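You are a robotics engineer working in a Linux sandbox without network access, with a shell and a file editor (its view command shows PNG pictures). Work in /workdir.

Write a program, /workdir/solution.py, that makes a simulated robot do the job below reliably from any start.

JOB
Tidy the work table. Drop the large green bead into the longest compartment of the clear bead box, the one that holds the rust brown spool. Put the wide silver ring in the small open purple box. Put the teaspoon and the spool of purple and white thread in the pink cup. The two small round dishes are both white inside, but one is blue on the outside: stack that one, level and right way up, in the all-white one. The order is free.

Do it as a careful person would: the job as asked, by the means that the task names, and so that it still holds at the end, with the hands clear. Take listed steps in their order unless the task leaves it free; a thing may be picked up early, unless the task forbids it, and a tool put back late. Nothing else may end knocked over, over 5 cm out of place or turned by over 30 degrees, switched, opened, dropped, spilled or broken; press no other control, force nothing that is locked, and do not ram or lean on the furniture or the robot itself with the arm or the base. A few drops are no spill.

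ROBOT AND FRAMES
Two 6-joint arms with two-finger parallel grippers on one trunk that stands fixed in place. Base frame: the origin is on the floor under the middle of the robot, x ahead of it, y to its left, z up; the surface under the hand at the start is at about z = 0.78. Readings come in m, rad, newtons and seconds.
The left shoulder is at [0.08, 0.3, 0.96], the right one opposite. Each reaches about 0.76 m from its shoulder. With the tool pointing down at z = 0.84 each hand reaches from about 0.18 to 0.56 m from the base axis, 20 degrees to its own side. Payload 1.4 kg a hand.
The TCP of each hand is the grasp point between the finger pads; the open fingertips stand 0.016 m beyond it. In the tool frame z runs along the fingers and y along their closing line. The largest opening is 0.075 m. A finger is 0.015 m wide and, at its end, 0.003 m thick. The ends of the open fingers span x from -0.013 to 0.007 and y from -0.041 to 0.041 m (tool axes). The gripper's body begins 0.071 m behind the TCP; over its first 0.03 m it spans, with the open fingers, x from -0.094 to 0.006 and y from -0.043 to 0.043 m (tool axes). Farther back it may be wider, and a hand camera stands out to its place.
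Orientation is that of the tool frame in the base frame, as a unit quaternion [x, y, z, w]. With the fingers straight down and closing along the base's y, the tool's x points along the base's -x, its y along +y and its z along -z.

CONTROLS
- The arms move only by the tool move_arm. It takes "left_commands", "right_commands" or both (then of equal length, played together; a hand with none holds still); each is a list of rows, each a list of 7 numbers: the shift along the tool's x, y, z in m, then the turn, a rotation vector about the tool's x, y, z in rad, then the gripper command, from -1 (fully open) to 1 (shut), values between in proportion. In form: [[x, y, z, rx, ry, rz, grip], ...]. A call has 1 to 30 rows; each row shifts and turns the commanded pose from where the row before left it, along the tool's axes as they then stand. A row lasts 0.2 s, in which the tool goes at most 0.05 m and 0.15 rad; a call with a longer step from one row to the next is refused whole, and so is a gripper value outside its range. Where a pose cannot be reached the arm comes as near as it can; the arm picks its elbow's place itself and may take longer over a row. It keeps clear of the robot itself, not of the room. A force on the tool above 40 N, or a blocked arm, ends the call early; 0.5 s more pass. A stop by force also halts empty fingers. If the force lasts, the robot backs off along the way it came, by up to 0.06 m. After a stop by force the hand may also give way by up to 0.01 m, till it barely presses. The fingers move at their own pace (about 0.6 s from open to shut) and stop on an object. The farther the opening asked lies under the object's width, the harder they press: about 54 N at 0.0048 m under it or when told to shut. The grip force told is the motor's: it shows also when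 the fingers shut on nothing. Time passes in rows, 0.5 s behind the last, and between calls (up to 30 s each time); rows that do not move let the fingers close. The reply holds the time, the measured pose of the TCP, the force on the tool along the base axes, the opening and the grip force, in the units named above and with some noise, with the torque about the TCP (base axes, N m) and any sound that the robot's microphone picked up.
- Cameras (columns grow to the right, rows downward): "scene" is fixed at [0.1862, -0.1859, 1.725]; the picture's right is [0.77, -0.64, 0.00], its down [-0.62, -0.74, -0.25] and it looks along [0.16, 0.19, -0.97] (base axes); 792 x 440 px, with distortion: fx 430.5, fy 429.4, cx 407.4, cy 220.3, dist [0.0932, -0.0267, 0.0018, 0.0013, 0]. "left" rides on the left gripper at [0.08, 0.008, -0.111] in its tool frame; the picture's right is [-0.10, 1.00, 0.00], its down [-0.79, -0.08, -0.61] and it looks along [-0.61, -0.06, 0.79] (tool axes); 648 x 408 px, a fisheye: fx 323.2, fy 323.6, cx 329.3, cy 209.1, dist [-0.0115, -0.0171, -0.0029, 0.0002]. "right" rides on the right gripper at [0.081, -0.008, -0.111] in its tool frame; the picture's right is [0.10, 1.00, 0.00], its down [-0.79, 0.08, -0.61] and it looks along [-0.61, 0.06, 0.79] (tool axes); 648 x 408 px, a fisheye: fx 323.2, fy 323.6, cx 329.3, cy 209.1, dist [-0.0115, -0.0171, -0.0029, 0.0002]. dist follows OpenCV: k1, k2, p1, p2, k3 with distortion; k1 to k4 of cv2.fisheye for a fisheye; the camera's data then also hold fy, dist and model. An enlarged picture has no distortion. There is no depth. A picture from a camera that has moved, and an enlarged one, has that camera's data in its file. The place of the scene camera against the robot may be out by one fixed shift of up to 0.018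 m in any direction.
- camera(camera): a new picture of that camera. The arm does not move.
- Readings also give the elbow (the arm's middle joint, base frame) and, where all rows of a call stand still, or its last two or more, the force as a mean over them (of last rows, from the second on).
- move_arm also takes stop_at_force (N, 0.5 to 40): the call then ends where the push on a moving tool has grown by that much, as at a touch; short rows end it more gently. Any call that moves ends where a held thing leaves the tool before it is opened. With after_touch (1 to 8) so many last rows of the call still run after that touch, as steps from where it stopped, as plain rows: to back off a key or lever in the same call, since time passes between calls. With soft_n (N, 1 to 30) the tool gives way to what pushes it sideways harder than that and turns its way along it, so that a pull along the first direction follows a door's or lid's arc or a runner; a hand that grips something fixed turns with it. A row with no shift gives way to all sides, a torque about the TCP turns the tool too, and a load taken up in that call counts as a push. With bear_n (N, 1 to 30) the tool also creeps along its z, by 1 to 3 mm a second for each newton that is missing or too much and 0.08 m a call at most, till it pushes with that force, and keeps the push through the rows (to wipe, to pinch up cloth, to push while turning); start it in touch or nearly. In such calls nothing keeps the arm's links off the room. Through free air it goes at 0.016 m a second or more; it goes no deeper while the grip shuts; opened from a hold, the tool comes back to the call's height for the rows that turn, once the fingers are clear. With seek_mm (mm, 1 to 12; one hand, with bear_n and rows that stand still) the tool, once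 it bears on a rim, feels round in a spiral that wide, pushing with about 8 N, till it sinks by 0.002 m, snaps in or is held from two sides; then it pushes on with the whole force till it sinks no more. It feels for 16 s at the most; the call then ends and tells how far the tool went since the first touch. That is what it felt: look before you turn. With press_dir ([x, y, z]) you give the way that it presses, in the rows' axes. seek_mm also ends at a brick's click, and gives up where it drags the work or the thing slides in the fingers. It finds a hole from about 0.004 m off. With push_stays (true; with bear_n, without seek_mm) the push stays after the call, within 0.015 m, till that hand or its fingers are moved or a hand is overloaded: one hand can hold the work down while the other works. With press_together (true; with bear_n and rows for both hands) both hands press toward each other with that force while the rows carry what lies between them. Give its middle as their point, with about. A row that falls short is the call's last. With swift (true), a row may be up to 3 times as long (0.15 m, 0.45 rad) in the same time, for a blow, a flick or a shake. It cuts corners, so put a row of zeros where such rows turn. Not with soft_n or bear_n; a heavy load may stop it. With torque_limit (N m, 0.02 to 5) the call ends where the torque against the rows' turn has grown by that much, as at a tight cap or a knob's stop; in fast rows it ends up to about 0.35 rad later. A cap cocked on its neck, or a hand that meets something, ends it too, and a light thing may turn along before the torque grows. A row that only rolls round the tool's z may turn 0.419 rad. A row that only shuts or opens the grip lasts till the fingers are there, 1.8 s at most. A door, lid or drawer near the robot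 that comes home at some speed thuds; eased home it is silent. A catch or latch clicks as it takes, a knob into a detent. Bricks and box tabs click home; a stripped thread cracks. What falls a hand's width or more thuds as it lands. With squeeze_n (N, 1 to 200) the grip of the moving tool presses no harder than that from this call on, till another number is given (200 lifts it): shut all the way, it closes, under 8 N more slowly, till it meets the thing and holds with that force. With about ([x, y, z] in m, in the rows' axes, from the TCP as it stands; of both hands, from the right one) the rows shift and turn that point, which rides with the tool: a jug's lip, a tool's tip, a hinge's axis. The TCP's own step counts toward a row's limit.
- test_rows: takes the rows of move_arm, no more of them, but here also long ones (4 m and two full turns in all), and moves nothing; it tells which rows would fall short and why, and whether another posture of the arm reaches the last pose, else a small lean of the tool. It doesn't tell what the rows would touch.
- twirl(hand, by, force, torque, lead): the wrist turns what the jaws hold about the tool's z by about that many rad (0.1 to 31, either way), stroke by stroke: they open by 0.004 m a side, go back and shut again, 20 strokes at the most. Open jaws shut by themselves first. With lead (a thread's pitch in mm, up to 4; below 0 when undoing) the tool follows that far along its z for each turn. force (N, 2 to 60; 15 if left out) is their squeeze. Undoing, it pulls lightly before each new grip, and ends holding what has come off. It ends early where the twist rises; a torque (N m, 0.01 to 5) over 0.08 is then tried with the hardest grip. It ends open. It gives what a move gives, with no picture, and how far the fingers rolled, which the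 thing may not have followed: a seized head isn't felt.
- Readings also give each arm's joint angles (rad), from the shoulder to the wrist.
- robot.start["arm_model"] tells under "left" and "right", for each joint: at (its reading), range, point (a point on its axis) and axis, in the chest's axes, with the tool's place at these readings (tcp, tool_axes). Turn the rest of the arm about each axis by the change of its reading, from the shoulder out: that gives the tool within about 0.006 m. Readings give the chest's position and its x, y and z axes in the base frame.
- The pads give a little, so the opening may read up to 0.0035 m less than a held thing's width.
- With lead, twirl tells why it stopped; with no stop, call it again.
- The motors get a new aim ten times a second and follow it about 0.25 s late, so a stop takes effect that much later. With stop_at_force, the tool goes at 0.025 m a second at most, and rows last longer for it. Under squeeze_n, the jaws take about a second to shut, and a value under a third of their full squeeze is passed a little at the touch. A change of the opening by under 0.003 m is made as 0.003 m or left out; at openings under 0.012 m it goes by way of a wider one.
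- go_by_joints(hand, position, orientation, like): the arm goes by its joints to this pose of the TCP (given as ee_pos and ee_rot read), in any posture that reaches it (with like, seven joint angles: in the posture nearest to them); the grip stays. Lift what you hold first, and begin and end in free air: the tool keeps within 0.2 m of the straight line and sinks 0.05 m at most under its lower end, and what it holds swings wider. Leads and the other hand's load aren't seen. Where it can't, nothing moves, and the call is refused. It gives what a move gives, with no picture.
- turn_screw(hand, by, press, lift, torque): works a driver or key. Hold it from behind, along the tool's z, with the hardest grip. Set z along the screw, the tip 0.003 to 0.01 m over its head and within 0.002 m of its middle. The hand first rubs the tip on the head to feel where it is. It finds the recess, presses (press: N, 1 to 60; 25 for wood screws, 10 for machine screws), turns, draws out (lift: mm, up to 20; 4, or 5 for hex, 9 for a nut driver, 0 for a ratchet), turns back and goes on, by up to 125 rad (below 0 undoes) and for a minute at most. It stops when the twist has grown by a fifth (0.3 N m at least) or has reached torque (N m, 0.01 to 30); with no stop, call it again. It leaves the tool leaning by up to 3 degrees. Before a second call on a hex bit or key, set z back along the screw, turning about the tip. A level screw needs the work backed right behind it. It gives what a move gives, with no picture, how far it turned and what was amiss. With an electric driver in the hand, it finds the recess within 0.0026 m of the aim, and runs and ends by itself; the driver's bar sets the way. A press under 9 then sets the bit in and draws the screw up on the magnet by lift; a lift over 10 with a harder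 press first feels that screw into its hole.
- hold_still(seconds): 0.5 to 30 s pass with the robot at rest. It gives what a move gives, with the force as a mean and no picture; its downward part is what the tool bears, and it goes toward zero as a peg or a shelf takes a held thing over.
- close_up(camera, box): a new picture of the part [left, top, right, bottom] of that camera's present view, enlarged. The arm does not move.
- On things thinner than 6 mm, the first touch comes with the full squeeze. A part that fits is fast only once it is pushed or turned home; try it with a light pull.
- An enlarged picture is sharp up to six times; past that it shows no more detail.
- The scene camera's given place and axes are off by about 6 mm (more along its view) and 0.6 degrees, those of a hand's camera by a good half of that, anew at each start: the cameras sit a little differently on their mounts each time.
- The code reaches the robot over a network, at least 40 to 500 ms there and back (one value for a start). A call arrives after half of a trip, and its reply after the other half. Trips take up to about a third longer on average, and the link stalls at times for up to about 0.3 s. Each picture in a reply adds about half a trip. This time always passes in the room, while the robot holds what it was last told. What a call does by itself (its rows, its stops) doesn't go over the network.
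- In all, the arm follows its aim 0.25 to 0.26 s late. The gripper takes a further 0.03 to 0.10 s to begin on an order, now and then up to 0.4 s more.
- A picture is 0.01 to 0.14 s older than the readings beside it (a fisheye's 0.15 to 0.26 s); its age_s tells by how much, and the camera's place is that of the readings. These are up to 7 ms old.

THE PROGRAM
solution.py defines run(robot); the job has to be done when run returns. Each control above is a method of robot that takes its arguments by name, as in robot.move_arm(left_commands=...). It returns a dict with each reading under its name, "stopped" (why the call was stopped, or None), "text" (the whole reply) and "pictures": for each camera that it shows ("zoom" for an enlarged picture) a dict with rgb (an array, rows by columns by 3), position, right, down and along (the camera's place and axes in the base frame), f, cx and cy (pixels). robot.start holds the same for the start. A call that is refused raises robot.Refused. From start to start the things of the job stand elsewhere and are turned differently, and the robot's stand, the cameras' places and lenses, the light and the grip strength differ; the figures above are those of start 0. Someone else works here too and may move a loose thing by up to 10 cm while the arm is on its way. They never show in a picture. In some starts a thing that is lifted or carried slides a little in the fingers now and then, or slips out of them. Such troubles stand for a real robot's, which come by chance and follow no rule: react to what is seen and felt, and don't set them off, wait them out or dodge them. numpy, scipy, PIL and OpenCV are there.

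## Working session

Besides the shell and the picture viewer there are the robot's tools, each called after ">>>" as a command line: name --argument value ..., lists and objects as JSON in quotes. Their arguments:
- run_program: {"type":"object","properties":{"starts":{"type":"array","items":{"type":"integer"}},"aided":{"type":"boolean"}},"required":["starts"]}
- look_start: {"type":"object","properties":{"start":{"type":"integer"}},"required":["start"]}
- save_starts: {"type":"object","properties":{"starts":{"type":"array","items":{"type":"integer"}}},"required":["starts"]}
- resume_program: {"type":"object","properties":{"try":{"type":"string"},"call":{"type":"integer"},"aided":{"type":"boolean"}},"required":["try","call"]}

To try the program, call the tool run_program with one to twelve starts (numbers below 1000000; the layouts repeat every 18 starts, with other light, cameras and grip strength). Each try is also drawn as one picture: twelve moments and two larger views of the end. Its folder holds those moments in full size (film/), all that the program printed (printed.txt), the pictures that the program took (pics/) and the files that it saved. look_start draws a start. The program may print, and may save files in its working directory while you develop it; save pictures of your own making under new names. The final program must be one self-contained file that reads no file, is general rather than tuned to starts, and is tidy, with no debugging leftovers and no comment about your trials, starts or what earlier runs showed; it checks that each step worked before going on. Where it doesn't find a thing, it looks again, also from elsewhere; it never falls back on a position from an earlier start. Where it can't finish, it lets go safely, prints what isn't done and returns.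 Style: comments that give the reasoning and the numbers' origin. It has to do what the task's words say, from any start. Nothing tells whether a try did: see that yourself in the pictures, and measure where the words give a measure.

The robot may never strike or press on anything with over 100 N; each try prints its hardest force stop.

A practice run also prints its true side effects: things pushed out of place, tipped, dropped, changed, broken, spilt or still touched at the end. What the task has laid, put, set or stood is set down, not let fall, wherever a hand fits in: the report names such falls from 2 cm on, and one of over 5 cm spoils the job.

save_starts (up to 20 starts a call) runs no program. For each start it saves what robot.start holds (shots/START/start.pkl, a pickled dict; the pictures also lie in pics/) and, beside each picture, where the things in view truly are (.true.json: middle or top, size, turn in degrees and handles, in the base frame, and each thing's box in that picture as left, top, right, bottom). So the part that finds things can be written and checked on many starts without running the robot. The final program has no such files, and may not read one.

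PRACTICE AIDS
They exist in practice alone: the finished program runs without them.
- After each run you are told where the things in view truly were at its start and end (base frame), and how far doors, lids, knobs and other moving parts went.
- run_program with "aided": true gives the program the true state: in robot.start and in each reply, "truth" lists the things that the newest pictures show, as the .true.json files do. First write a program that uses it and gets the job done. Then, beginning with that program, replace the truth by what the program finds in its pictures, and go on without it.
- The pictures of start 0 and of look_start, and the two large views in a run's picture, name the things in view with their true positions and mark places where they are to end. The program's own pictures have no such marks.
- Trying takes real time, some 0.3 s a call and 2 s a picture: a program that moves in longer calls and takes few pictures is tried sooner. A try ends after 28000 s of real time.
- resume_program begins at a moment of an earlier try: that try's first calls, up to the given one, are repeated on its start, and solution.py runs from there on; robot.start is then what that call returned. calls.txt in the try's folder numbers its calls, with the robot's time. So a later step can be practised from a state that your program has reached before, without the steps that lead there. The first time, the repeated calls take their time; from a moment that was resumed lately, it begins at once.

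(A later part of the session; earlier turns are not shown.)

```bash
cd /workdir; cat t64.py; echo ------; cat t65.py; echo ------; cat woodstat2.py; echo -----; cat fake.py; cat build.sh
```

```text
from fake import *
B,view=fake_run('runs/054_start440')
V=B.first_views
for n,t in B.things.items(): print(n,t.middle.round(3),'%.2f %.2f'%(t.contrast,t.seen))
G=likely_places(stances('ring')[0],V,REACH_LOW,REACH_HIGH,B.ground,B.besides('ring'),8)
for g in G:
    f=fit(g,best_views(g,V),g.level_ways,B.besides('ring')); print(g.middle.round(3),f.middle.round(3),'%.2f %.2f'%(f.contrast,f.seen))
t=Thing('ring',np.array([.449,.286,.78]),np.eye(3)); bv=best_views(t,V)
f=fit(t,bv,t.level_ways,B.besides('ring')); print('true',f.middle.round(4),f.contrast,f.seen)
ims=[]
for v in bv:
    print(v.file,v.wood,'%.2f'%judged(f.moved(0),[v]).contrast)
    c=v.pixels(f.middle).astype(int); sl=np.s_[max(c[1]-40,0):max(c[1]-40,0)+80,c[0]-40:c[0]+40]
    a=bgr(v)[sl]; col=lambda n: cv2.cvtColor(as_bytes(v.colour(n))[sl],cv2.COLOR_GRAY2BGR)
    ims.append(cv2.resize(np.vstack([a,col('silver'),col('wood'),col('white'),col('green')]),None,fx=2.5,fy=2.5,interpolation=cv2.INTER_NEAREST))
    tint,light=v.tint_and_light(); m=f.silhouette(v,'silver')>0; print('  tint',np.median(tint[m],0),np.percentile(tint[m],[10,90],axis=0).round(2).tolist())
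cv2.imwrite('/tmp/s.png',np.hstack(ims))
------
from fake import *
B,view=fake_run('runs/054_start440')
B.things.pop('blue dish'); 
for k in ('bead','spool','spoon'): B.things.pop(k)
V=[view(n,0.012) for n in (403,406,409,412,415,420,424,427,430,433)]
for W in (V[:5],V):
  for t in candidates('ring',W,REACH_LOW,REACH_HIGH,B.ground,B.besides('ring'),0.2):
    print(len(W),t.middle.round(3),'%.2f %.2f'%(t.contrast,t.seen),B.was_always_there(t),'%.2f'%judged(t.moved(0), best_views(t, B.first_views), B.first_things).contrast)
for v in V: print(v.file,v.wood)
------
from fake import *
import re, multiprocessing as mp
from scipy.ndimage import gaussian_filter
cv2.setNumThreads(1)
st=pickle.load(open('shots/440/start.pkl','rb')); B=Bench(Fake(st)); A={a.name:a for a in B.arms}
CL={n:View(a,st['pictures'][n]).clear for n,a in A.items()}
disc=np.zeros((408,648),np.uint8); cv2.circle(disc,(329,209),300,1,-1)
HAND={n:cv2.erode((~c&(disc>0)).astype(np.uint8),np.ones((25,25),np.uint8))>0 for n,c in CL.items()}
def T(c): l=np.log(c); return l[...,::2]-l[...,1:2]
def job(d):
    files=sorted((f for f in glob.glob(d+'/pics/*t.png') if not f.split('/')[-1].startswith('000')),key=lambda f:int(f.split('/')[-1].split('_')[0]))
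    out=[]
    for n,fs in (('left',files[:11]),('right',files[11:22])):
        C=[];H=[];O=[];G=[];Wl=[]
        for f in fs:
            p=pic(f); v=View.__new__(View); v.rgb=p['rgb']; v.focal=np.float32([p['f'],p['fy']]); v.middle=np.float32([p['cx'],p['cy']]); v.lens=np.float32([*p['dist'][::-1],1]); v.position=p['position']; v.axes=np.array([p['right'],p['down'],p['along']]).T
            v.clear=CL[n]; sm=v.smooth()
            P=plane_points((0.25,-0.6),(0.7,0.6),0.005,TABLE); C.append(v.sample(sm,P)[v.sees(P)&(v.sharpness(P)>.3)])
            H.append(np.median(T(sm[HAND[n]]),0))
            hue,sat,val=cv2.split(cv2.cvtColor(sm,cv2.COLOR_RGB2HSV)); g=v.clear&(hue>20)&(hue<55)&(sat>.1)&(sat<.4)&(val>70); O.append(T(np.median(sm[g],0))); G.append(g.sum())
        def mode(c):
            t=T(c[(c.max(1)<250)&(c.min(1)>60)]); h=gaussian_filter(np.histogram2d(*t.T,200,[[-.5,.5]]*2)[0],4); return (np.array(np.unravel_index(h.argmax(),h.shape))+.5)/200-.5
        out.append(dict(d=d,n=n,mode=mode(np.concatenate(C)),first=mode(C[0]),H=np.array(H),O=np.array(O),G=np.array(G)))
    return out
seen=set(); D=[]
for d in sorted(glob.glob('runs/*'),reverse=True):
    s=int(re.split('start|/',d)[-1])
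    if s in seen or len(glob.glob(d+'/pics/*t.png'))<40 or int(d[5:8])<12: continue
    seen.add(s); D.append(d)
with mp.Pool(3) as p: R=sum(p.map(job,D),[])
pickle.dump(R,open('/tmp/wood.pkl','wb'))
np.set_printoptions(precision=3,suppress=True)
M=np.array([r['mode'] for r in R]); H=np.array([r['H'] for r in R]); F=np.array([r['first'] for r in R]); O=np.array([np.median(r['O'],0) for r in R])
print('mode',M.mean(0),M.std(0)); print('mode-hand',(M-H.mean(1)).mean(0),(M-H.mean(1)).std(0),'hand per view',H.std(1).mean(0)); print('first-mode',(F-M).mean(0),(F-M).std(0),abs(F-M).max(0)); print('old-mode',np.nanmean(O-M,0),np.nanstd(O-M,0))
for k in np.argsort(-np.linalg.norm((M-M.mean(0))/M.std(0),axis=1))[:10]: r=R[k]; print(r['d'],r['n'],'mode',r['mode'],'first',r['first'],'hand',r['H'].mean(0),'m-h',r['mode']-r['H'].mean(0),'old',O[k],np.median(r['G']))
-----
"""replay of a clean run (no log): views from the pictures' json"""
from off import *
import json, os
def pic(f):
    p=json.load(open(f[:-3]+'json')); p={k:np.array(v) if isinstance(v,list) and k!='dist' else v for k,v in p.items()}
    p['rgb']=cv2.imread(f)[...,::-1].copy(); return p
def fake_run(d):
    st=pickle.load(open('shots/%s/start.pkl'%d.split('start')[-1],'rb'))
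    B=Bench(Fake(st)); A={a.name:a for a in B.arms}; seat={}
    for n,a in A.items():
        p=pic(f'{d}/pics/000_{n}.png'); seat[n]=View(a,p).seat; a.wood=None
    files=sorted((f for f in glob.glob(d+'/pics/*.png') if not f.split('/')[-1].startswith('000')),key=lambda f:int(f.split('/')[-1].split('_')[0]))
    def view(f,opening=0.075):
        if isinstance(f,int): f=next(x for x in files if int(x.split('/')[-1].split('_')[0])==f)
        n=f[:-4].split('_')[-1]; a=A[n]; p=pic(f)
        tool=np.array([p['right'],p['down'],p['along']]).T@seat[n][1].T; u,_,vt=np.linalg.svd(tool); tool=u@vt
        q=a.kin.solve(p['position']-tool@seat[n][0]+a.kin.shift,tool)
        a.readings[n+'_joint angles']=np.insert(q,2,0); a.readings[n+'_opening']=opening; a.aim=q
        v=View(a,p); v.file=f
        if a.grain is not None: v.ok=a.grain.locate(v)
        return v
    V=[view(f) for f in files[:22]]; c=d+'/cal.pkl'
    if not os.path.exists(c):
        calibrate(B.arms,V); pickle.dump(([(a.offsets,a.mount,a.kin.shift) for a in B.arms],[v.play for v in V]),open(c,'wb'))
    X,P=pickle.load(open(c,'rb'))
    for a,x in zip(B.arms,X): a.offsets,a.mount,a.kin.shift=x
    for v,p in zip(V,P): v.play=p; v.place()
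    B.take_stock(V)
    return B,view
#!/bin/bash
# usage: build.sh [dev tail]   -> solution.py
cd /workdir
cat src/a_base.py src/b_view.py $(ls src/[c-j]_*.py 2>/dev/null) > solution.py
if [ -n "$1" ]; then cat dev/log.py "$@" >> solution.py; fi
python3 -m py_compile solution.py && wc -l solution.py
```

```bash
cd /workdir; cat src/c_things.py
```

```text
# ------------------------------------------------------------------ the things

def circle(radius, z, count=24):
    return radius * level(np.arange(count) * 2 * np.pi / count) + z * UP


def circles(*profile):
    return np.concatenate([circle(radius, z) for radius, z in profile])


def block_edges(middle, half):
    """Points along a block's edges, which a fisheye shows bent."""
    points = np.stack(grid(*[np.linspace(-1, 1, 5)] * 3), -1)
    return np.unique(middle + half * points[(np.abs(points) == 1).sum(1) >= 2], axis=0)


def lathed(profile, thickness, order=(0, 1, 2)):
    """Distance to a wall of this thickness whose line (radius, z) is turned about the z axis."""
    starts, steps = np.array(profile[:-1]), np.diff(profile, axis=0)

    def distance(points):
        x, y, z = (points[..., k] for k in order)
        r, nearest = np.hypot(x, y), np.inf
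        for (r0, z0), (dr, dz) in zip(starts, steps):
            along = np.clip(((r - r0) * dr + (z - z0) * dz) / (dr * dr + dz * dz), 0, 1)
            nearest = np.minimum(nearest, np.hypot(r - r0 - along * dr, z - z0 - along * dz))
        return nearest - thickness / 2
    return distance


def blocks(*corners):
    """Distance to blocks, each given by its lowest and its highest corner."""
    def distance(points):
        nearest = np.inf
        for low, high in corners:
            beyond = np.maximum(low - points, points - high)
            outside, inside = np.linalg.norm(np.maximum(beyond, 0), axis=-1), np.minimum(beyond.max(-1), 0)
            nearest = np.minimum(nearest, outside + inside)
        return nearest
    return distance


class Shape:
    """A kind of thing in its own frame, which has its origin under the thing's middle.

    layers: for each colour the convex parts that show in it. hole: a part that does not.
    distance: of points from the solid thing. period: the turn after which it looks the same.
    unseen: parts that take up room but are not looked for."""

    def __init__(self, layers, distance, period=0.0, hole=None, unseen=()):
        self.layers, self.distance, self.period, self.hole = layers, distance, period, hole
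        shown = np.concatenate([part for parts in layers.values() for part in parts])
        self.points = np.concatenate([shown, *unseen])
        self.radius = np.hypot(*shown[:, :2].T).max()
        self.middle = (shown[:, 2].min() + shown[:, 2].max()) / 2 * UP

    def signed_parts(self, colour):
        return [(1, part) for part in self.layers[colour]] + ([] if self.hole is None else [(-1, self.hole)])


DISH_RADIUS, DISH_HEIGHT = 0.055, 0.024
NESTED = 0.011                      # how much higher one dish stands in the other
DISH_HULL = circles((0.033, 0.0), (DISH_RADIUS, DISH_HEIGHT))
DISH_WALL = lathed([(0.0, 0.003), (0.032, 0.003), (0.0535, 0.0225)], 0.005)
BEAD_HULL = circles((0.0055, 0.0), (0.0085, 0.004), (0.0085, 0.010), (0.0055, 0.014))
CUP_FLOOR, CUP_HEIGHT, CUP_INSIDE = 0.004, 0.075, (0.0255, 0.039)    # inside radius at floor and rim
CUP_HULL = circles((0.028, 0.0), (0.0415, CUP_HEIGHT))
SPOOL_RADIUS, SPOOL_HALF = 0.019, 0.0455
BOX_FLOOR = 0.003
# The teaspoon's handle as (x, height, half width), and its bowl.
HANDLE = np.array([[-0.070, 0.002, 0.004], [-0.052, 0.002, 0.0047], [-0.010, 0.009, 0.0035], [0.025, 0.0125, 0.0025]])
HANDLE_PARTS = [np.array([[x, side * half, z + up] for x, z, half in HANDLE[k:k + 2]
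                          for side in (-1, 1) for up in (-0.001, 0.001)]) for k in range(3)]
BOWL = np.concatenate([circle(1, 0) * [0.023, 0.0145, 0] + [0.047, 0, 0.012],
                       circle(1, 0, 12) * [0.012, 0.0075, 0] + [0.047, 0, 0.003]])
# The bead box: the long compartment runs along x; its spool lies toward -x.
CASE_HALF, CASE_HEIGHT, CELL_Y, CELL_HALF = np.array([0.121, 0.086]), 0.038, -0.0215, 0.020
RUST_MIDDLE = np.array([-0.044, CELL_Y, 0.033])

SHAPES = {
    "bead": Shape({"green": [BEAD_HULL]}, lathed([(0.0, 0.007), (0.002, 0.007)], 0.014)),
    "ring": Shape({"silver": [circles((0.0145, 0.003), (0.013, 0.006))]},
                  lathed([(0.0115, 0.0029), (0.0115, 0.0031)], 0.006), hole=circle(0.009, 0.005)),
    "purple box": Shape({"purple": [block_edges([0, 0, 0.013], [0.043, 0.043, 0.013])]},
                        blocks(([-0.043, -0.043, 0], [0.043, 0.043, BOX_FLOOR]),
                               *[([-0.043, y, 0], [0.043, y + 0.003, 0.026]) for y in (-0.043, 0.04)],
                               *[([x, -0.043, 0], [x + 0.003, 0.043, 0.026]) for x in (-0.043, 0.04)]), np.pi / 2),
    "cup": Shape({"pink": [CUP_HULL]}, lathed([(0.0, 0.0025), (0.027, 0.0025), (0.0405, 0.0735)], 0.003)),
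    "fallen cup": Shape({"pink": [(CUP_HULL - CUP_HEIGHT / 2 * UP) @ turn([0, rad(-80), 0]) + 0.034 * UP]},
                        None, 2 * np.pi),
    "spool": Shape({"spool": [circles((0.012, -SPOOL_HALF), *[(0.0185, x) for x in np.linspace(-0.039, 0.039, 4)],
                                      (0.012, SPOOL_HALF))[:, [2, 0, 1]] + SPOOL_RADIUS * UP]},
                   lambda p: lathed([(0.013, -0.04), (0.013, 0.04)], 0.012, (1, 2, 0))(p - SPOOL_RADIUS * UP), np.pi),
    # What shows of the bead and the spool once they are in their goals.
    "pale bead": Shape({"greenish": [BEAD_HULL]}, None),
    "spool's top": Shape({"yellow": [circle(0.013, 0.0)]}, None),
    # The spoon in the cup can lean any way, so all the room within its handle's reach counts as taken.
    "standing spoon": Shape({"silver": [circles((0.04, CUP_HEIGHT), (0.065, 0.14))]},
                            lathed([(0.01, 0.08), (0.035, 0.11), (0.0, 0.11)], 0.06)),
    "spoon": Shape({"silver": [BOWL, *HANDLE_PARTS]},
                   blocks(([-0.07, -0.005, 0], [-0.02, 0.005, 0.008]), ([-0.02, -0.004, 0.005], [0.025, 0.004, 0.014]),
                          ([0.025, -0.0145, 0], [0.07, 0.0145, 0.014])), 2 * np.pi),
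    "white dish": Shape({"white": [DISH_HULL]}, DISH_WALL),
    "blue dish": Shape({"white": [circle(DISH_RADIUS, DISH_HEIGHT)]}, DISH_WALL, unseen=[circle(0.033, 0.0)]),
    "dish's outside": Shape({"navy": [DISH_HULL]}, None, hole=circle(DISH_RADIUS, DISH_HEIGHT)),
    "bead box": Shape({"clear": [np.concatenate([block_edges([0, 0, 0], [*CASE_HALF - 0.004, 0]),
                                                 block_edges([0, 0, CASE_HEIGHT], [*CASE_HALF, 0])])],
                       "rust": [block_edges(RUST_MIDDLE, [0.042, 0.015, 0.002])]},
                      blocks(([*-CASE_HALF, 0], [CASE_HALF[0], CELL_Y - CELL_HALF, CASE_HEIGHT]),
                             ([-CASE_HALF[0], CELL_Y + CELL_HALF, 0], [*CASE_HALF, CASE_HEIGHT]),
                             ([*-CASE_HALF, 0], [0, 0, CASE_HEIGHT]), ([*-CASE_HALF, 0], [*CASE_HALF, 0.002]),
                             ([CASE_HALF[0] - 0.005, -CASE_HALF[1], 0], [*CASE_HALF, CASE_HEIGHT])), 2 * np.pi),
}


class Thing:
    """A thing at a pose: its origin and its axes as columns."""

    def __init__(self, name, position, axes):
        self.name, self.shape, self.position, self.axes = name, SHAPES[name], position, axes
        self.contrast = self.seen = 0.0     # how well it matched, and how much of it was in sight

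    def at(self, points):
        return self.position + points @ self.axes.T

    @property
    def middle(self):
        return self.at(self.shape.middle)

    @property
    def match(self):
        """Its contrast, less if only a part shows: a part of a look-alike matches all too easily."""
        return self.contrast * min(1, self.seen / 0.8)

    def own(self, points):
        return (points - self.position) @ self.axes

    def distance(self, points):
        return self.shape.distance(self.own(points))

    def into(self, tcp, axes):
        """This thing, posed in a tool's axes."""
        return Thing(self.name, (self.position - tcp) @ axes, axes.T @ self.axes)

    def out_of(self, tcp, axes):
        """This thing, posed in a tool's axes, back in the base frame."""
        return Thing(self.name, tcp + axes @ self.position, axes @ self.axes)

    @property
    def level_ways(self):
        return ANY_WAY[[0, 1, 5] if self.shape.period else [0, 1]]

    def moved(self, shift, swing=(0, 0, 0)):
        """This thing shifted, and turned about its middle."""
        axes = turn(swing) @ self.axes
        return Thing(self.name, self.middle + shift - axes @ self.shape.middle, axes)

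    def swung(self, pivot, swing):
        return Thing(self.name, pivot + turn(swing) @ (self.position - pivot), turn(swing) @ self.axes)

    def named(self, name):
        """Another shape in this thing's place."""
        return Thing(name, self.position, self.axes)

    def outlines(self, view, colour):
        return [(sign, cv2.convexHull(view.pixels(self.at(part)).astype(np.float32))[:, 0])
                for sign, part in self.shape.signed_parts(colour)]

    def silhouette(self, view, colour):
        mask = np.zeros(view.clear.shape, np.uint8)
        for sign, outline in self.outlines(view, colour):
            cv2.fillConvexPoly(mask, np.round(outline * 8).astype(np.int32), int(sign > 0), shift=3)
        return mask


def stances(name):
    """The thing over the origin, in each way that it can come to rest."""
    lying = Thing(name, np.zeros(3), np.eye(3))
    return [lying, lying.moved((SPOOL_HALF - SPOOL_RADIUS) * UP, [0, -np.pi / 2, 0])] if name == "spool" else [lying]


def apart(a, b):
    """How far the points of a thing are from where they were, allowing for its symmetry."""
    return cdist(a.at(a.shape.points), b.at(b.shape.points)).min(1).max()


# ------------------------------------------------------------------ finding things

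# A thing that is there shows a contrast of 0.55 to 0.95; look-alikes mostly under 0.5, and 0.6 at the most.
FAIR, SURE, CERTAIN = 0.4, 0.55, 0.68
RIM_SEEN = 0.45                     # a dish shows an edge round 0.7 to 0.95 of its rim, less behind the fingers
# The ways a fit may move a thing, each by a first step: shifts, then turns.
ANY_WAY = np.diag([0.003, 0.003, 0.003, 0.05, 0.05, 0.05])


def sum_inside(row_sums, outline):
    """The sum of an image inside a convex outline, from its running sums along the
    rows (Green's theorem). It changes smoothly with the outline, which a fit needs."""
    closed = np.concatenate([outline, outline[:1]])
    marks = np.concatenate([[0], np.cumsum(np.linalg.norm(np.diff(closed, axis=0), axis=1))])
    at = np.linspace(0, marks[-1], 161)
    x, y = np.interp(at, marks, closed[:, 0]), np.interp(at, marks, closed[:, 1])
    return map_coordinates(row_sums, [(y[1:] + y[:-1]) / 2 + 1, (x[1:] + x[:-1]) / 2 + 0.5],
                           order=1, mode="nearest") @ np.diff(y)


def fit(thing, views, ways, others=()):
    return best_fit([thing], views, ways, others)


def best_fit(guesses, views, ways, others):
    """Move the best of the guesses in the given ways till its outlines best enclose its colours."""
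    sums = [(view, colour, np.pad((2 * view.colour(colour) - 1) * view.telling(others), 1).cumsum(1))
            for view in views for colour in guesses[0].shape.layers]

    def match(trial):
        return sum(sign * sum_inside(row_sums, outline) for view, colour, row_sums in sums
                   for sign, outline in trial.outlines(view, colour))

    def cost(x):    # the first term holds back what the pictures do not tell
        return 0.5 * x @ x - match(thing.moved(*np.split(x @ ways, 2)))

    thing, x = max(guesses, key=match), np.zeros(len(ways))
    for size in (1.5, 0.5):
        x = minimize(cost, x, method="Nelder-Mead", options={
            "initial_simplex": x + size * np.vstack([np.zeros(len(x)), np.eye(len(x))]),
            "xatol": 0.05, "fatol": 1.0, "maxfev": 60 * len(x)}).x
    return judged(thing.moved(*np.split(x @ ways, 2)), views, others)


def judged(thing, views, others=()):
    """Note how much more of its colour lies within the thing's outline than just outside."""
    contrasts = []
    for colour in thing.shape.layers:
        inside, round_it, seen = np.zeros(2), np.zeros(2), [0.0]
        for view in views:
            mask, weight = thing.silhouette(view, colour), view.telling(others)
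            band = (widened(mask, 6) - widened(mask, 1)) * view.clear
            inside += (view.colour(colour) * weight * mask).sum(), (weight * mask).sum()
            round_it += (view.colour(colour) * weight * band).sum(), band.sum()
            area = sum(sign * cv2.contourArea(outline) for sign, outline in thing.outlines(view, colour))
            seen.append(min(1.0, (weight * mask).sum() / (area + 1)))
        contrasts.append((inside[0] / (inside[1] + 10) - round_it[0] / (round_it[1] + 10), max(seen)))
    thing.contrast, thing.seen = np.mean(contrasts, 0)
    return thing


def best_views(thing, views):
    """The five views that show the most of a thing."""
    points = thing.at(thing.shape.points)[None]
    return sorted(views, key=lambda view: -view.sees(points).mean() ** 2 * view.sharpness(thing.middle))[:5]


def likely_places(stance, views, low, high, ground, others, count=3):
    """Where between the corners low and high a thing may stand so, at the heights that ground
    gives: the best matches of its outline from above with the mean of the views' colours."""
    shape = stance.shape
    step = 0.002 if shape.radius < 0.1 else 0.004
    half = int((shape.radius + 0.012) / step)
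    points = plane_points(np.subtract(low, half * step), np.add(high, half * step), step, stance.middle[2])
    points[..., 2] += ground(points)
    maps = {colour: overhead(views, colour, points, others) for colour in shape.layers}
    best, headings, places = -np.inf, 0.0, []
    for heading in np.arange(0, shape.period + 1e-6, 0.006 / shape.radius):
        score = 0
        for colour in shape.layers:
            mask = np.zeros((2 * half + 1,) * 2, np.uint8)
            for sign, part in shape.signed_parts(colour):
                flat = (stance.at(part) @ turn(heading * UP).T)[:, 1::-1] / step + half
                cv2.fillConvexPoly(mask, cv2.convexHull(np.round(flat * 8).astype(np.int32)), int(sign > 0), shift=3)
            band = widened(mask, 4) - mask
            template = (mask / mask.sum() - band / band.sum()).astype(np.float32)
            score += cv2.matchTemplate(maps[colour], template, cv2.TM_CCORR)
        best, headings = np.maximum(best, score), np.where(score > best, heading, headings)
    for _ in range(count):
        i, j = np.unravel_index(best.argmax(), best.shape)
        if best[i, j] < 0.1:
            break
        places.append(stance.moved(points[i + half, j + half] - stance.middle, headings[i, j] * UP))
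        cv2.circle(best, (int(j), int(i)), int(shape.radius / step), 0, -1)
    return places


def candidates(name, views, low, high, ground, others, least=FAIR):
    """All matches of a thing standing on that ground that have the least contrast given, the best first."""
    found = [fit(guess, best_views(guess, views), guess.level_ways, others)
             for stance in stances(name) for guess in likely_places(stance, views, low, high, ground, others)]
    return sorted((thing for thing in found if thing.contrast > least and thing.seen > 0.4),
                  key=lambda thing: -thing.contrast)


def rust_in_place(case, views):
    """Whether the bead box has stayed, by its rust brown spool. The box itself has too faint an outline for a view
    or two. From low down the walls hide up to three quarters of the spool, but what shows must be in its place."""
    area = inside = round_about = 0
    for view in views:
        place, rust = case.silhouette(view, "rust") * view.clear, view.colour("rust") * view.clear
        surround = view.covered([case.at(block_edges(RUST_MIDDLE, [0.1, 0.05, 0.002]))])
        area += place.sum()
        inside += (rust * place).sum()
        round_about += (rust * surround).sum()
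    return inside > max(0.15 * area, 0.5 * round_about, 10)


def rim_pixels(view, middle):
    """Going outward from a dish's bright middle, the first steep fall in brightness on each line."""
    spokes = view.pixels(middle) + np.arange(10, 200)[:, None, None] * circle(1, 0, 120)[:, :2]
    light, clear = (cv2.remap(image, spokes.astype(np.float32), None, cv2.INTER_LINEAR)
                    for image in (view.tint_and_light()[1], view.clear.astype(np.float32)))
    fall = light[:-4] - light[4:]
    edge = (fall[:-1] > 0.1) & (fall[:-1] > fall[1:]) & np.minimum.accumulate(clear > 0.99)[5:]
    return spokes[edge.argmax(0) + 2, np.arange(120)][edge.any(0)]


def fit_rim(dish, views):
    """Fit a dish's place and slant to the edge of its white inside, which stands out against glare and
    grey walls too. Its contrast is then the share of the rim in which such an edge was found."""
    def gaps(x):    # in pixels, from each edge point to the rim
        rim = dish.moved(*np.split(x @ ANY_WAY[:5], 2)).at(circle(DISH_RADIUS - 0.001, DISH_HEIGHT, 90))
        return np.concatenate([
            np.interp(heading_of(found - middle), heading_of(outline), np.hypot(*outline.T), period=2 * np.pi)
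            - np.hypot(*(found - middle).T) for view, middle, found in zip(views, middles, edges)
            for outline in [view.pixels(rim) - middle]])

    middles = [view.pixels(dish.at(DISH_HEIGHT * UP)) for view in views]
    edges, x = [rim_pixels(view, dish.at(DISH_HEIGHT * UP)) for view in views], np.zeros(5)
    for noise in (8.0, 3.0, 1.0):
        x = least_squares(lambda x: np.append(softened(gaps(x)[:, None] / noise), 0.6 * x), x, max_nfev=20).x
    new = dish.moved(*np.split(x @ ANY_WAY[:5], 2))
    new.contrast = (np.abs(gaps(x)) < 1.5).sum() / (120 * len(views))
    return new


class Slab:
    """A level rectangle that things can lie on: it encloses the large patches of its
    colour, or only the one under a thing that stands on it."""

    def __init__(self, colour, views, top, under=None):
        points = plane_points(REACH_LOW, REACH_HIGH, 0.004, top)
        patch = overhead(views, colour, points, [under] if under else []) > 0.5
        near = np.linalg.norm(points - under.position, axis=-1) < under.shape.radius if under else np.ones_like(patch)
        patch = patch | near if under else patch
        _, labels, stats, _ = cv2.connectedComponentsWithStats(
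            cv2.morphologyEx(patch.astype(np.uint8), cv2.MORPH_OPEN, np.ones((4, 4), np.uint8)))
        kept = [label for label in np.unique(labels[near]) if label and stats[label, cv2.CC_STAT_AREA] > 300]
        enclosed = points[np.isin(labels, kept)][:, :2].astype(np.float32)
        middle, size, angle = cv2.minAreaRect(enclosed) if kept else ((0, 0), (0, 0), 0)
        self.middle, self.half, self.axes = np.array([*middle, top]), np.array(size) / 2 + 0.003, turn(rad(angle) * UP)

    @property
    def outline(self):
        return self.middle + block_edges(0, [*self.half, 0]) @ self.axes.T

    def beyond_edges(self, points):
        return np.abs((points - self.middle) @ self.axes)[..., :2] - self.half

    def beside(self, points):
        """How far points lie outside it."""
        return self.beyond_edges(points).max(-1)
```

```bash
cd /workdir; cat src/d_bench.py
```

```text
# ------------------------------------------------------------------ the bench

# Poses of the left hand as (x, y, z, heading, tilt, roll), in degrees; the right hand takes
# their mirror images. They show the whole reach and turn every joint, 0.18 m over the table.
SURVEY = [(0.40, 0.30, 0.97, 0, 0, 0), (0.42, 0.30, 0.96, 90, 0, 0), (0.29, 0.30, 0.99, 0, 0, 0),
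          (0.45, 0.32, 1.02, 10, 20, 0), (0.56, 0.17, 1.02, -10, 35, 0), (0.60, 0.13, 1.00, -20, 40, 90),
          (0.45, 0.10, 1.00, -25, 20, 0), (0.50, 0.08, 1.00, -25, 25, -90), (0.42, 0.14, 0.98, -100, 22, 0),
          (0.38, 0.28, 0.96, -110, 0, 0), (0.27, 0.12, 0.99, -25, 0, 0)]
PARKED = (0.25, 0.52, 0.98, 40, 0, 0)
# The beam that carries the arms, their feet and the camera's pole, with the margin that the robot keeps.
TRUNK = blocks(([-0.2, -0.44, 0.7], [0.16, 0.44, 0.885]), ([0.0, -0.04, 0.8], [0.13, 0.04, 1.8]),
               *[([-0.02, y - 0.06, 0.8], [0.13, y + 0.06, 1.0]) for y in (-0.3, 0.3)])
CAMERA_SEAT = np.array([0.08, 0.0, -0.111])
VOXEL, CLUTTER_HEIGHT = 0.01, 0.13


def strayed_from(point):
    """The corners of the area in which a thing may be: it may be moved by 0.1 m, and its place is not known exactly."""
    return point[:2] - 0.125, point[:2] + 0.125


def posture(arm, x, y, z, heading, tilt, roll):
    """The true angles at which the arm reads this pose, mirrored for the right arm."""
    axes = tool_axes(rad(arm.sign * heading), rad(tilt), rad(arm.sign * roll))
    return arm.kin.solve(np.array([x, arm.sign * y, z]) + arm.kin.shift, axes) + arm.zeros


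def in_base(tcps, axes, points):
    """Points given in tool axes, for each of many poses."""
    return tcps[:, None] + points @ np.swapaxes(axes, 1, 2)


def arm_balls(arm, postures):
    """Middles and radii of balls that fill the hand behind its fingers, and the links."""
    elbow, wrist, hub, tcps, axes = arm.kin.chain(postures)
    links = [hub, (hub + wrist) / 2] + [wrist + part * (elbow - wrist) for part in np.linspace(0, 1, 6)]
    return (np.concatenate([in_base(tcps, axes, HAND_BALLS[:, :3]), np.stack(links, 1)], 1),
            np.append(HAND_BALLS[:, 3], [0.045] * len(links)))


def claimed_balls(arm):
    """Balls that fill an arm with its fingers, where it is and where it is about to go."""
    postures = np.array([arm.angles, *arm.ahead[::2]])
    balls, radii = arm_balls(arm, postures)
    fingers = in_base(*arm.kin.pose(postures), np.array([[0.0, 0.0, 0.0], [-0.02, 0.0, -0.04]]))
    return np.concatenate([balls, fingers], 1).reshape(-1, 3), np.tile(np.append(radii, [0.04, 0.05]), len(postures))


def both_fingers(opening):
    depths = np.array([TIP, 0.01, 0.003, -0.005, -0.013, -0.024, -0.035, -0.048, -0.06])
    return np.concatenate([finger_points(opening, side, depths) for side in (-1, 1)])


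class Bench:
    """The two arms and what they know of the table."""

    def __init__(self, robot):
        readings = dict(robot.start)
        self.arms = [Arm(robot, name, readings) for name in ("left", "right")]
        self.things = {}            # what stands on the table, by name
        self.inside = {}            # for each thing that lies in its goal, the goal's name
        self.laid_anew = set()      # the names of those that were taken and laid down again
        self.hard_to_see = None     # the name of one that was just missed though it was there
        self.mat = self.scale = None    # the slabs; the scale is the one under a raised dish
        self.clutter = None         # distance to all else, on a grid
        self.first_views, self.first_things = [], []    # the table as it was found

    def other(self, arm):
        return self.arms[arm is self.arms[0]]

    def besides(self, *names):
        """All known things but these, with what the hands hold."""
        held = [arm.carried() for arm in self.arms if arm.held]
        return [thing for thing in [*self.things.values(), *held] if thing.name not in names]

    def ground(self, points):
        """The height of what a thing would lie on at these points."""
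        height = np.full(points.shape[:-1], TABLE)
        for slab in filter(None, (self.mat, self.scale)):
            height[slab.beside(points) < 0] = slab.middle[2]
        return height

    def surely_table(self, points):
        """Whether points lie between the mat and the things as they first stood. The table's
        edges are hard to tell from the wooden floor, but they cannot run there."""
        things = [thing.at(thing.shape.points) for thing in self.first_things]
        edges = ConvexHull(np.concatenate([self.mat.outline, *things])[:, :2]).equations
        return (points[..., :2] @ edges[:, :2].T + edges[:, 2]).max(-1) < 0

    def update(self, thing):
        """Note a thing's new place; what lies in it has gone along."""
        for name, goal in self.inside.items():
            if goal == thing.name:
                self.things[name] = self.things[name].moved(thing.position - self.things[goal].position)
        self.things[thing.name] = thing

    # ---- the first look round

    def survey(self):
        views = []
        for arm in self.arms:
            tcp = arm.pose[0]
            arm.slide(np.array([tcp[0], tcp[1], max(tcp[2], 0.96)]), speed=0.15)
        for arm in self.arms:
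            for pose in SURVEY:
                with contextlib.suppress(Setback):      # a view from where it got to serves as well
                    arm.follow(joint_path(arm.intended, posture(arm, *pose)))
                views.append(arm.look())
            arm.follow(joint_path(arm.intended, posture(arm, *PARKED)))
        if calibrate(self.arms, views) < 300:
            print("Little of the table's grain could be matched; the arms may be some millimetres out.")
        self.take_stock(views)

    def take_stock(self, views):
        self.mat = Slab("mat", views, MAT)
        self.arms[0].grain = self.arms[1].grain = Grain(views, self.mat)
        for name in ("cup", "purple box", "bead box", "bead", "spool"):
            self.search(name, views, FAIR)
        self.tell_dishes_apart(views)
        for name in ("spoon", "ring"):      # bare metal last, when its look-alikes are known
            self.search(name, views, FAIR)
        self.map_clutter(views)
        self.first_views, self.first_things = views, list(self.things.values())
        for view in views:
            view.classes.clear()            # they fill much memory and are seldom needed again

    def search(self, name, views, least, round_about=None):
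        """Look in these views for a thing with the least contrast given, all over the
        table or as far as it may have strayed from a point. True if it was found."""
        low, high = (REACH_LOW, REACH_HIGH) if round_about is None else strayed_from(round_about)
        if name == "blue dish":
            guesses = likely_places(stances(name)[0], views, low, high, self.ground, self.besides(name))
            if "white dish" in self.things:     # it may have slipped and lie partly on that
                on_white = self.things["white dish"].at(circle(0.03, NESTED, 6))
                guesses += [Thing(name, point, np.eye(3)) for point in on_white]
            return self.search_dish(views, guesses)
        for thing in candidates(name, views, low, high, self.ground, self.besides(name)):
            if thing.match > max(least, CERTAIN) or thing.match > least and not self.was_always_there(thing):
                self.update(thing)
                return True
        return False

    def search_dish(self, views, guesses):
        """Look for the blue dish by its rim, which also tells how high and how slanting it lies."""
        white = self.things.get("white dish")
        rims = [fit_rim(guess, best_views(guess, views)[:2]) for guess in guesses]
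        for rim in sorted(rims, key=lambda rim: -rim.contrast):
            if rim.contrast > RIM_SEEN and (white is None or np.linalg.norm(rim.position - white.position) > 0.007):
                if judged(rim, views).contrast > 0.25:
                    self.update(rim)
                    return True
        return False

    def was_always_there(self, thing):
        """Whether the first views show something else like a thing in its place: then it may be a look-alike."""
        if any(first.name == thing.name and apart(first, thing) < 0.02 for first in self.first_things):
            return False
        return judged(thing.moved(0), best_views(thing, self.first_views), self.first_things).contrast > 0.25

    def tell_dishes_apart(self, views):
        """Find the two white rims, at whatever height, and see which has a blue wall under it."""
        others, rims = self.besides("white dish", "blue dish"), []
        for guess in likely_places(stances("blue dish")[0], views, REACH_LOW, REACH_HIGH,
                                   lambda points: TABLE + 0.015, others, 5):
            rim = fit(guess, best_views(guess, views), ANY_WAY[:3], others)
            if rim.contrast > FAIR and abs(rim.position[2] - TABLE - 0.02) < 0.04:
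                rims.append(rim)
        for rim in sorted(rims, key=lambda rim: -rim.contrast)[:2]:
            whole, shares = rim.named("white dish"), np.zeros(2)
            for view in views:
                wall = cv2.erode(whole.silhouette(view, "white") & ~rim.silhouette(view, "white") & view.clear,
                                 np.ones((3, 3), np.uint8))
                shares += (view.colour("navy") * wall).sum(), (view.colour("white") * wall).sum()
            dish = rim if shares[0] > shares[1] else whole
            if dish.name not in self.things:
                if dish.position[2] > TABLE + 0.012 and self.scale is None:
                    self.scale = Slab("black", views, dish.position[2], dish)
                dish.position[2] = self.ground(dish.position)
                self.things[dish.name] = fit(dish, best_views(dish, views), dish.level_ways, others)

    def map_clutter(self, views):
        """Space is free where a view sees through it to the table or to a known thing.
        All other space counts as taken, up to the height of the tallest clutter."""
        level_points = plane_points(REACH_LOW, REACH_HIGH, VOXEL, TABLE)
        layers = np.arange(0, CLUTTER_HEIGHT + 0.05, VOXEL)
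        points = (level_points[:, :, None] + layers[:, None] * UP).reshape(len(level_points), -1, 3)
        free = np.zeros(points.shape[:2])
        for view in views:
            bare = np.maximum(view.colour("wood") + view.colour("mat"), 0)
            for thing in self.things.values():
                for colour in thing.shape.layers:
                    bare = np.maximum(bare, widened(thing.silhouette(view, colour), 3))
            if self.scale is not None:
                bare = np.maximum(bare, view.covered([self.scale.outline]))
            # Closing takes out studs, seams and the fringes between colours.
            bare = cv2.morphologyEx(bare, cv2.MORPH_CLOSE, np.ones((7, 7), np.uint8)) * view.clear
            free += view.sample(bare, points) > 0.7
        free = (free > 0).reshape(*level_points.shape[:2], -1) | (layers > CLUTTER_HEIGHT)
        taken = ~np.maximum.accumulate(free, axis=2)        # nothing floats
        taken[:, :, :2] = False                             # papers and the like are no obstacle to the hand's bulk
        self.clutter = distance_transform_edt(~taken) * VOXEL - VOXEL / 2

    # ---- keeping clear

    def distance(self, points, skip=(), give=0.0):
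        """From points to the nearest thing or clutter, or to the table and the scale, which count
        as lower by give. Farther than 0.05 m is not told apart."""
        nearest = np.minimum(points[..., 2] + give - TABLE, 0.1)
        if self.scale is not None:
            above = points[..., 2] - self.scale.middle[2]
            # Its tare key, which no finger may touch, is 18 mm across and sits 22 mm from both edges in a corner.
            off_key = np.linalg.norm(self.scale.beyond_edges(points) + 0.022, axis=-1) - 0.017
            nearest = np.min([nearest, np.maximum(above + give, self.scale.beside(points)),
                              np.maximum(above - 0.004, off_key)], 0)
        low = points[..., 2] < TABLE + CLUTTER_HEIGHT + 0.07
        points = points[low]
        some = map_coordinates(self.clutter, ((points - [*REACH_LOW, TABLE]) / VOXEL).T, order=1, mode="nearest")
        for thing in self.things.values():
            if thing.name not in skip:
                near = ((points - thing.middle) ** 2).sum(1) < (thing.shape.radius + 0.07) ** 2
                some[near] = np.minimum(some[near], thing.distance(points[near]))
        nearest[low] = np.minimum(nearest[low], some)
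        return nearest

    def clearances(self, arm, postures, opening, skip=()):
        """For each posture the room round the fingers (which may just touch the table), and round the rest."""
        tcps, axes = arm.kin.pose(postures)
        fingers = self.distance(in_base(tcps, axes, both_fingers(opening)), skip, 0.01).min(1)
        balls, radii = arm_balls(arm, postures)
        room = self.distance(balls, skip)
        room[:, :len(HAND_BALLS)] = np.minimum(room, TRUNK(balls))[:, :len(HAND_BALLS)]
        theirs, their_radii = claimed_balls(self.other(arm))
        apart = (cdist(balls.reshape(-1, 3), theirs) - their_radii).min(1).reshape(room.shape) - 0.04
        fingers_apart = (cdist(tcps, theirs) - their_radii).min(1) - 0.05
        return fingers, np.minimum((np.minimum(room, apart) - radii).min(1), fingers_apart)

    def load_clearance(self, arm, held, postures, skip=()):
        points = in_base(*arm.kin.pose(postures), held.at(held.shape.points))
        return self.distance(points, skip).min(1)

    def shortfall(self, arm, path):
        """By how much a path comes nearer to anything than it should."""
        tcps = arm.kin.pose(path)[0]
        # An empty hand passes 0.1 m over the table, and so over whatever may have been moved unseen.
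        below = self.load_clearance(arm, arm.held, path) if arm.held else tcps[:, 2] - TIP - TABLE - 0.075
        room = np.array([*self.clearances(arm, path, arm.opening), below])
        # The soft arm cuts corners by a centimetre or two; the ends have the room they have.
        way = np.cumsum(np.linalg.norm(np.diff(tcps, axis=0, prepend=tcps[:1]), axis=1))
        wanted = np.minimum(0.025, np.minimum(room[:, :1] + 0.2 * way, room[:, -1:] + 0.2 * (way[-1] - way)) - 0.003)
        return max(0.0, (wanted - room).max())

    def travel(self, arm, goal, onward=()):
        """Go to a posture by the lowest way that keeps well clear of everything, provided
        that the robot would also go on through the postures onward. False if there is none."""
        def raised(q, part):        # toward a posture with the hand 0.27 m over the table
            return q + part * (np.array([q[0], 0.35, 1.15, 1.1, q[4], q[5]]) - q)

        def drawn_in(q):            # the same nearer to the shoulder, where it passes the other arm
            return np.array([q[0], -0.1, 1.0, 1.2, np.pi / 2, q[5]])

        arm.come_out()
        start = arm.intended
        ways = [[start, raised(start, first), raised(goal, second), goal] for first, second in
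                [(0, 0), (0.2, 0.2), (0.5, 0.1), (0.1, 0.5), (0.5, 0.5), (1, 0.4), (0.4, 1), (1, 1)]]
        ways.append([start, raised(start, 0.6), drawn_in(start), drawn_in(goal), raised(goal, 0.6), goal])
        paths = [np.concatenate([joint_path(a, b) for a, b in zip(stops, stops[1:])]) for stops in ways]
        for shortfall, k in sorted((self.shortfall(arm, path), k) for k, path in enumerate(paths)):
            marks = paths[k][np.linspace(0, len(paths[k]) - 1, 19).astype(int)]
            if shortfall < 0.015 and arm.allows(np.array([*marks, *onward])):
                arm.follow(paths[k], 0.15 if arm.held else 0.22)
                arm.ahead = list(onward)
                return True
        arm.shunned.append((goal, np.inf))
        return False

    def park(self, *arms):
        """Take these arms out of the way; the other one goes first if it bars the way."""
        def parked(arm):
            goal = posture(arm, *PARKED)
            return np.abs(arm.intended - goal).max() < 0.05 or self.travel(arm, goal)

        for arm in arms:
            if not (parked(arm) or parked(self.other(arm)) and parked(arm)):
                arm.slide(arm.pose[0] + 0.04 * UP)
                if not parked(arm):
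                    raise Setback(f"the {arm.name} arm finds no clear way back")

    # ---- looking again

    @property
    def free_to_look(self):
        """The arms that hold nothing, or nothing that hides much."""
        return [arm for arm in self.arms if not arm.held or arm.held.shape.radius < 0.02]

    def viewpoint(self, arm, point, elevation, not_along=()):
        """Score and posture for a look at a point from about this elevation, past the
        other hand, and from another side than the directions not_along."""
        heading, tilt, roll, aside, far = grid(rad(np.arange(-180, 180, 20)), rad([0, 12, 25, 38, 50]),
                                               rad(np.arange(-180, 180, 30)), [-0.4, 0, 0.4], [0.22, 0.3])
        axes = tool_axes(heading, tilt, roll)
        # Some 18 degrees under the picture's top edge the point is clear of the fingers.
        ray = apply(axes, unit(np.stack([np.full_like(aside, -0.33), aside, np.ones_like(aside)], -1)))
        postures = arm.kin.solve(point - far[:, None] * ray - axes @ CAMERA_SEAT, axes)
        score = -10 * np.abs(np.arcsin(-ray[:, 2]) - elevation) - 15 * far - 2 * np.abs(aside)
        for direction in not_along:
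            score -= 8 * np.maximum(unit(ray[:, :2]) @ unit(direction[:2] + 1e-9), 0) ** 2
        score -= 0.5 * np.nan_to_num(np.abs(postures - arm.intended)).max(1) + arm.dislike(postures)
        balls, radii = arm_balls(self.other(arm), self.other(arm).angles[None])
        on_sight_line = point - np.clip(ray @ (point - balls[0]).T, 0, far[:, None])[..., None] * ray[:, None]
        score -= 10 * (np.linalg.norm(on_sight_line - balls, axis=-1) < radii + 0.025).any(1)
        best = np.flatnonzero((arm.slack(postures) > 0.12) & np.isfinite(score))
        best = best[np.argsort(-score[best])[:600]]
        if len(best):
            fingers, rest = self.clearances(arm, postures[best], arm.opening)
            best = best[(fingers > 0.035) & (rest > 0.025) & (arm.kin.pose(postures[best])[0][:, 2] > TABLE + 0.11)]
        return (score[best[0]], postures[best[0]]) if len(best) else (-np.inf, None)

    def look(self, arm):
        """A view without the pixels that the other hand's fingers may hide."""
        view, other = arm.look(), self.other(arm)
        tcp, axes = other.pose
        if np.linalg.norm(tcp - view.position) < 0.4 and unit(tcp - view.position) @ view.axes[:, 2] > 0.5:
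            view.clear &= ~view.covered([tcp + part @ axes.T for part in finger_slices(other.opening)])
        return view

    def look_at(self, point, elevation, arms, not_along=()):
        """A view of a point by the better placed of these arms, in a list; empty if none can get there."""
        for _ in range(4):
            plans = [(*self.viewpoint(arm, point, elevation, not_along), arm) for arm in arms]
            _, goal, arm = max(plans, key=lambda plan: plan[0])
            if goal is not None and self.travel(arm, goal):
                return [self.look(arm)]
        return []

    def look_round(self, point, elevations):
        """Views of a point by the free hands, each from another side. From the second on, yields all so far."""
        views = []
        for elevation in elevations:
            sides = [point - view.position for view in views[-2:] if np.linalg.norm((point - view.position)[:2]) > 0.08]
            views = views + self.look_at(point, elevation, self.free_to_look, sides)
            if len(views) > 1:
                yield views

    def follow_up(self, name, views):
        """Bring a thing's place up to date from fresh views. False if they do not show it."""
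        old = self.things[name]
        if name == "bead box":
            return rust_in_place(old, views)
        if name == "blue dish":
            return self.search_dish(views, [old]) or self.search(name, views, SURE, old.position)
        new = fit(old, views, old.level_ways, self.besides(name))
        if new.seen < 0.7:          # a part of it, such as the spoon's bowl, does not tell how it is turned
            new = fit(old, views, ANY_WAY[:2], self.besides(name))
        stayed = new.contrast > 0.25 and apart(old, new) < 0.005
        if new.seen > 0.4 and new.contrast > (FAIR if stayed else SURE):
            self.update(new)
            return True
        return stayed and new.seen > 0.15 or self.search(name, views, SURE, old.position)

    def in_sight(self, name, views):
        """Whether a hand that has come to a thing may go on. If its views do not show the thing, that is
        looked for and the hand has to come anew; found where it was, it is just hard to see from there."""
        old, hard_to_see, self.hard_to_see = self.things[name], self.hard_to_see, None
        if self.follow_up(name, views) or name == hard_to_see:
            return True
        if not self.find_again(name):
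            raise Setback(f"the {name} is nowhere to be seen")
        if apart(old, self.things[name]) < 0.02:
            self.hard_to_see = name
        return False

    def notice_changes(self, views):
        """Look about for the nearby things that these views do not show where they were."""
        hidden = {"bead box", *self.inside, self.inside.get("blue dish")}
        for name, thing in list(self.things.items()):
            if name not in hidden and max(view.sharpness(thing.middle) for view in views) > 0.3:
                if judged(thing, views, self.besides(name)).contrast < 0.3:
                    self.search(name, views, CERTAIN, thing.position)

    def cup_has_fallen(self):
        """Whether looks from two sides show the cup on its side: that shape then matches better, by 0.1 to 0.3."""
        last, best = self.things["cup"].position, {"cup": 0.0, "fallen cup": 0.0}
        for views, name in itertools.product(self.look_round(last, (1.4, 1.0)), best):
            for thing in candidates(name, views, *strayed_from(last), self.ground, self.besides("cup")):
                best[name] = max(best[name], thing.match)
        return best["fallen cup"] > max(best["cup"] + 0.05, CERTAIN)

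    def find_again(self, name):
        """Look for a thing from above where it was last, then from elsewhere, then all over the table."""
        self.park(*self.arms)
        views = []
        if name in self.things:
            last = self.things[name].middle
            last[2] = self.ground(last)
            for views in self.look_round(last, (1.4, 1.0, 1.0)):
                if (len(views) > 2 or name != "bead box") and self.search(name, views, 0.5, last):
                    return True
        for arm in self.free_to_look:
            self.park(self.other(arm))
            views += [self.look(arm) for pose in SURVEY[2::2] if self.travel(arm, posture(arm, *pose))]
            if views and self.search(name, views, 0.5):
                return True
        return False
```

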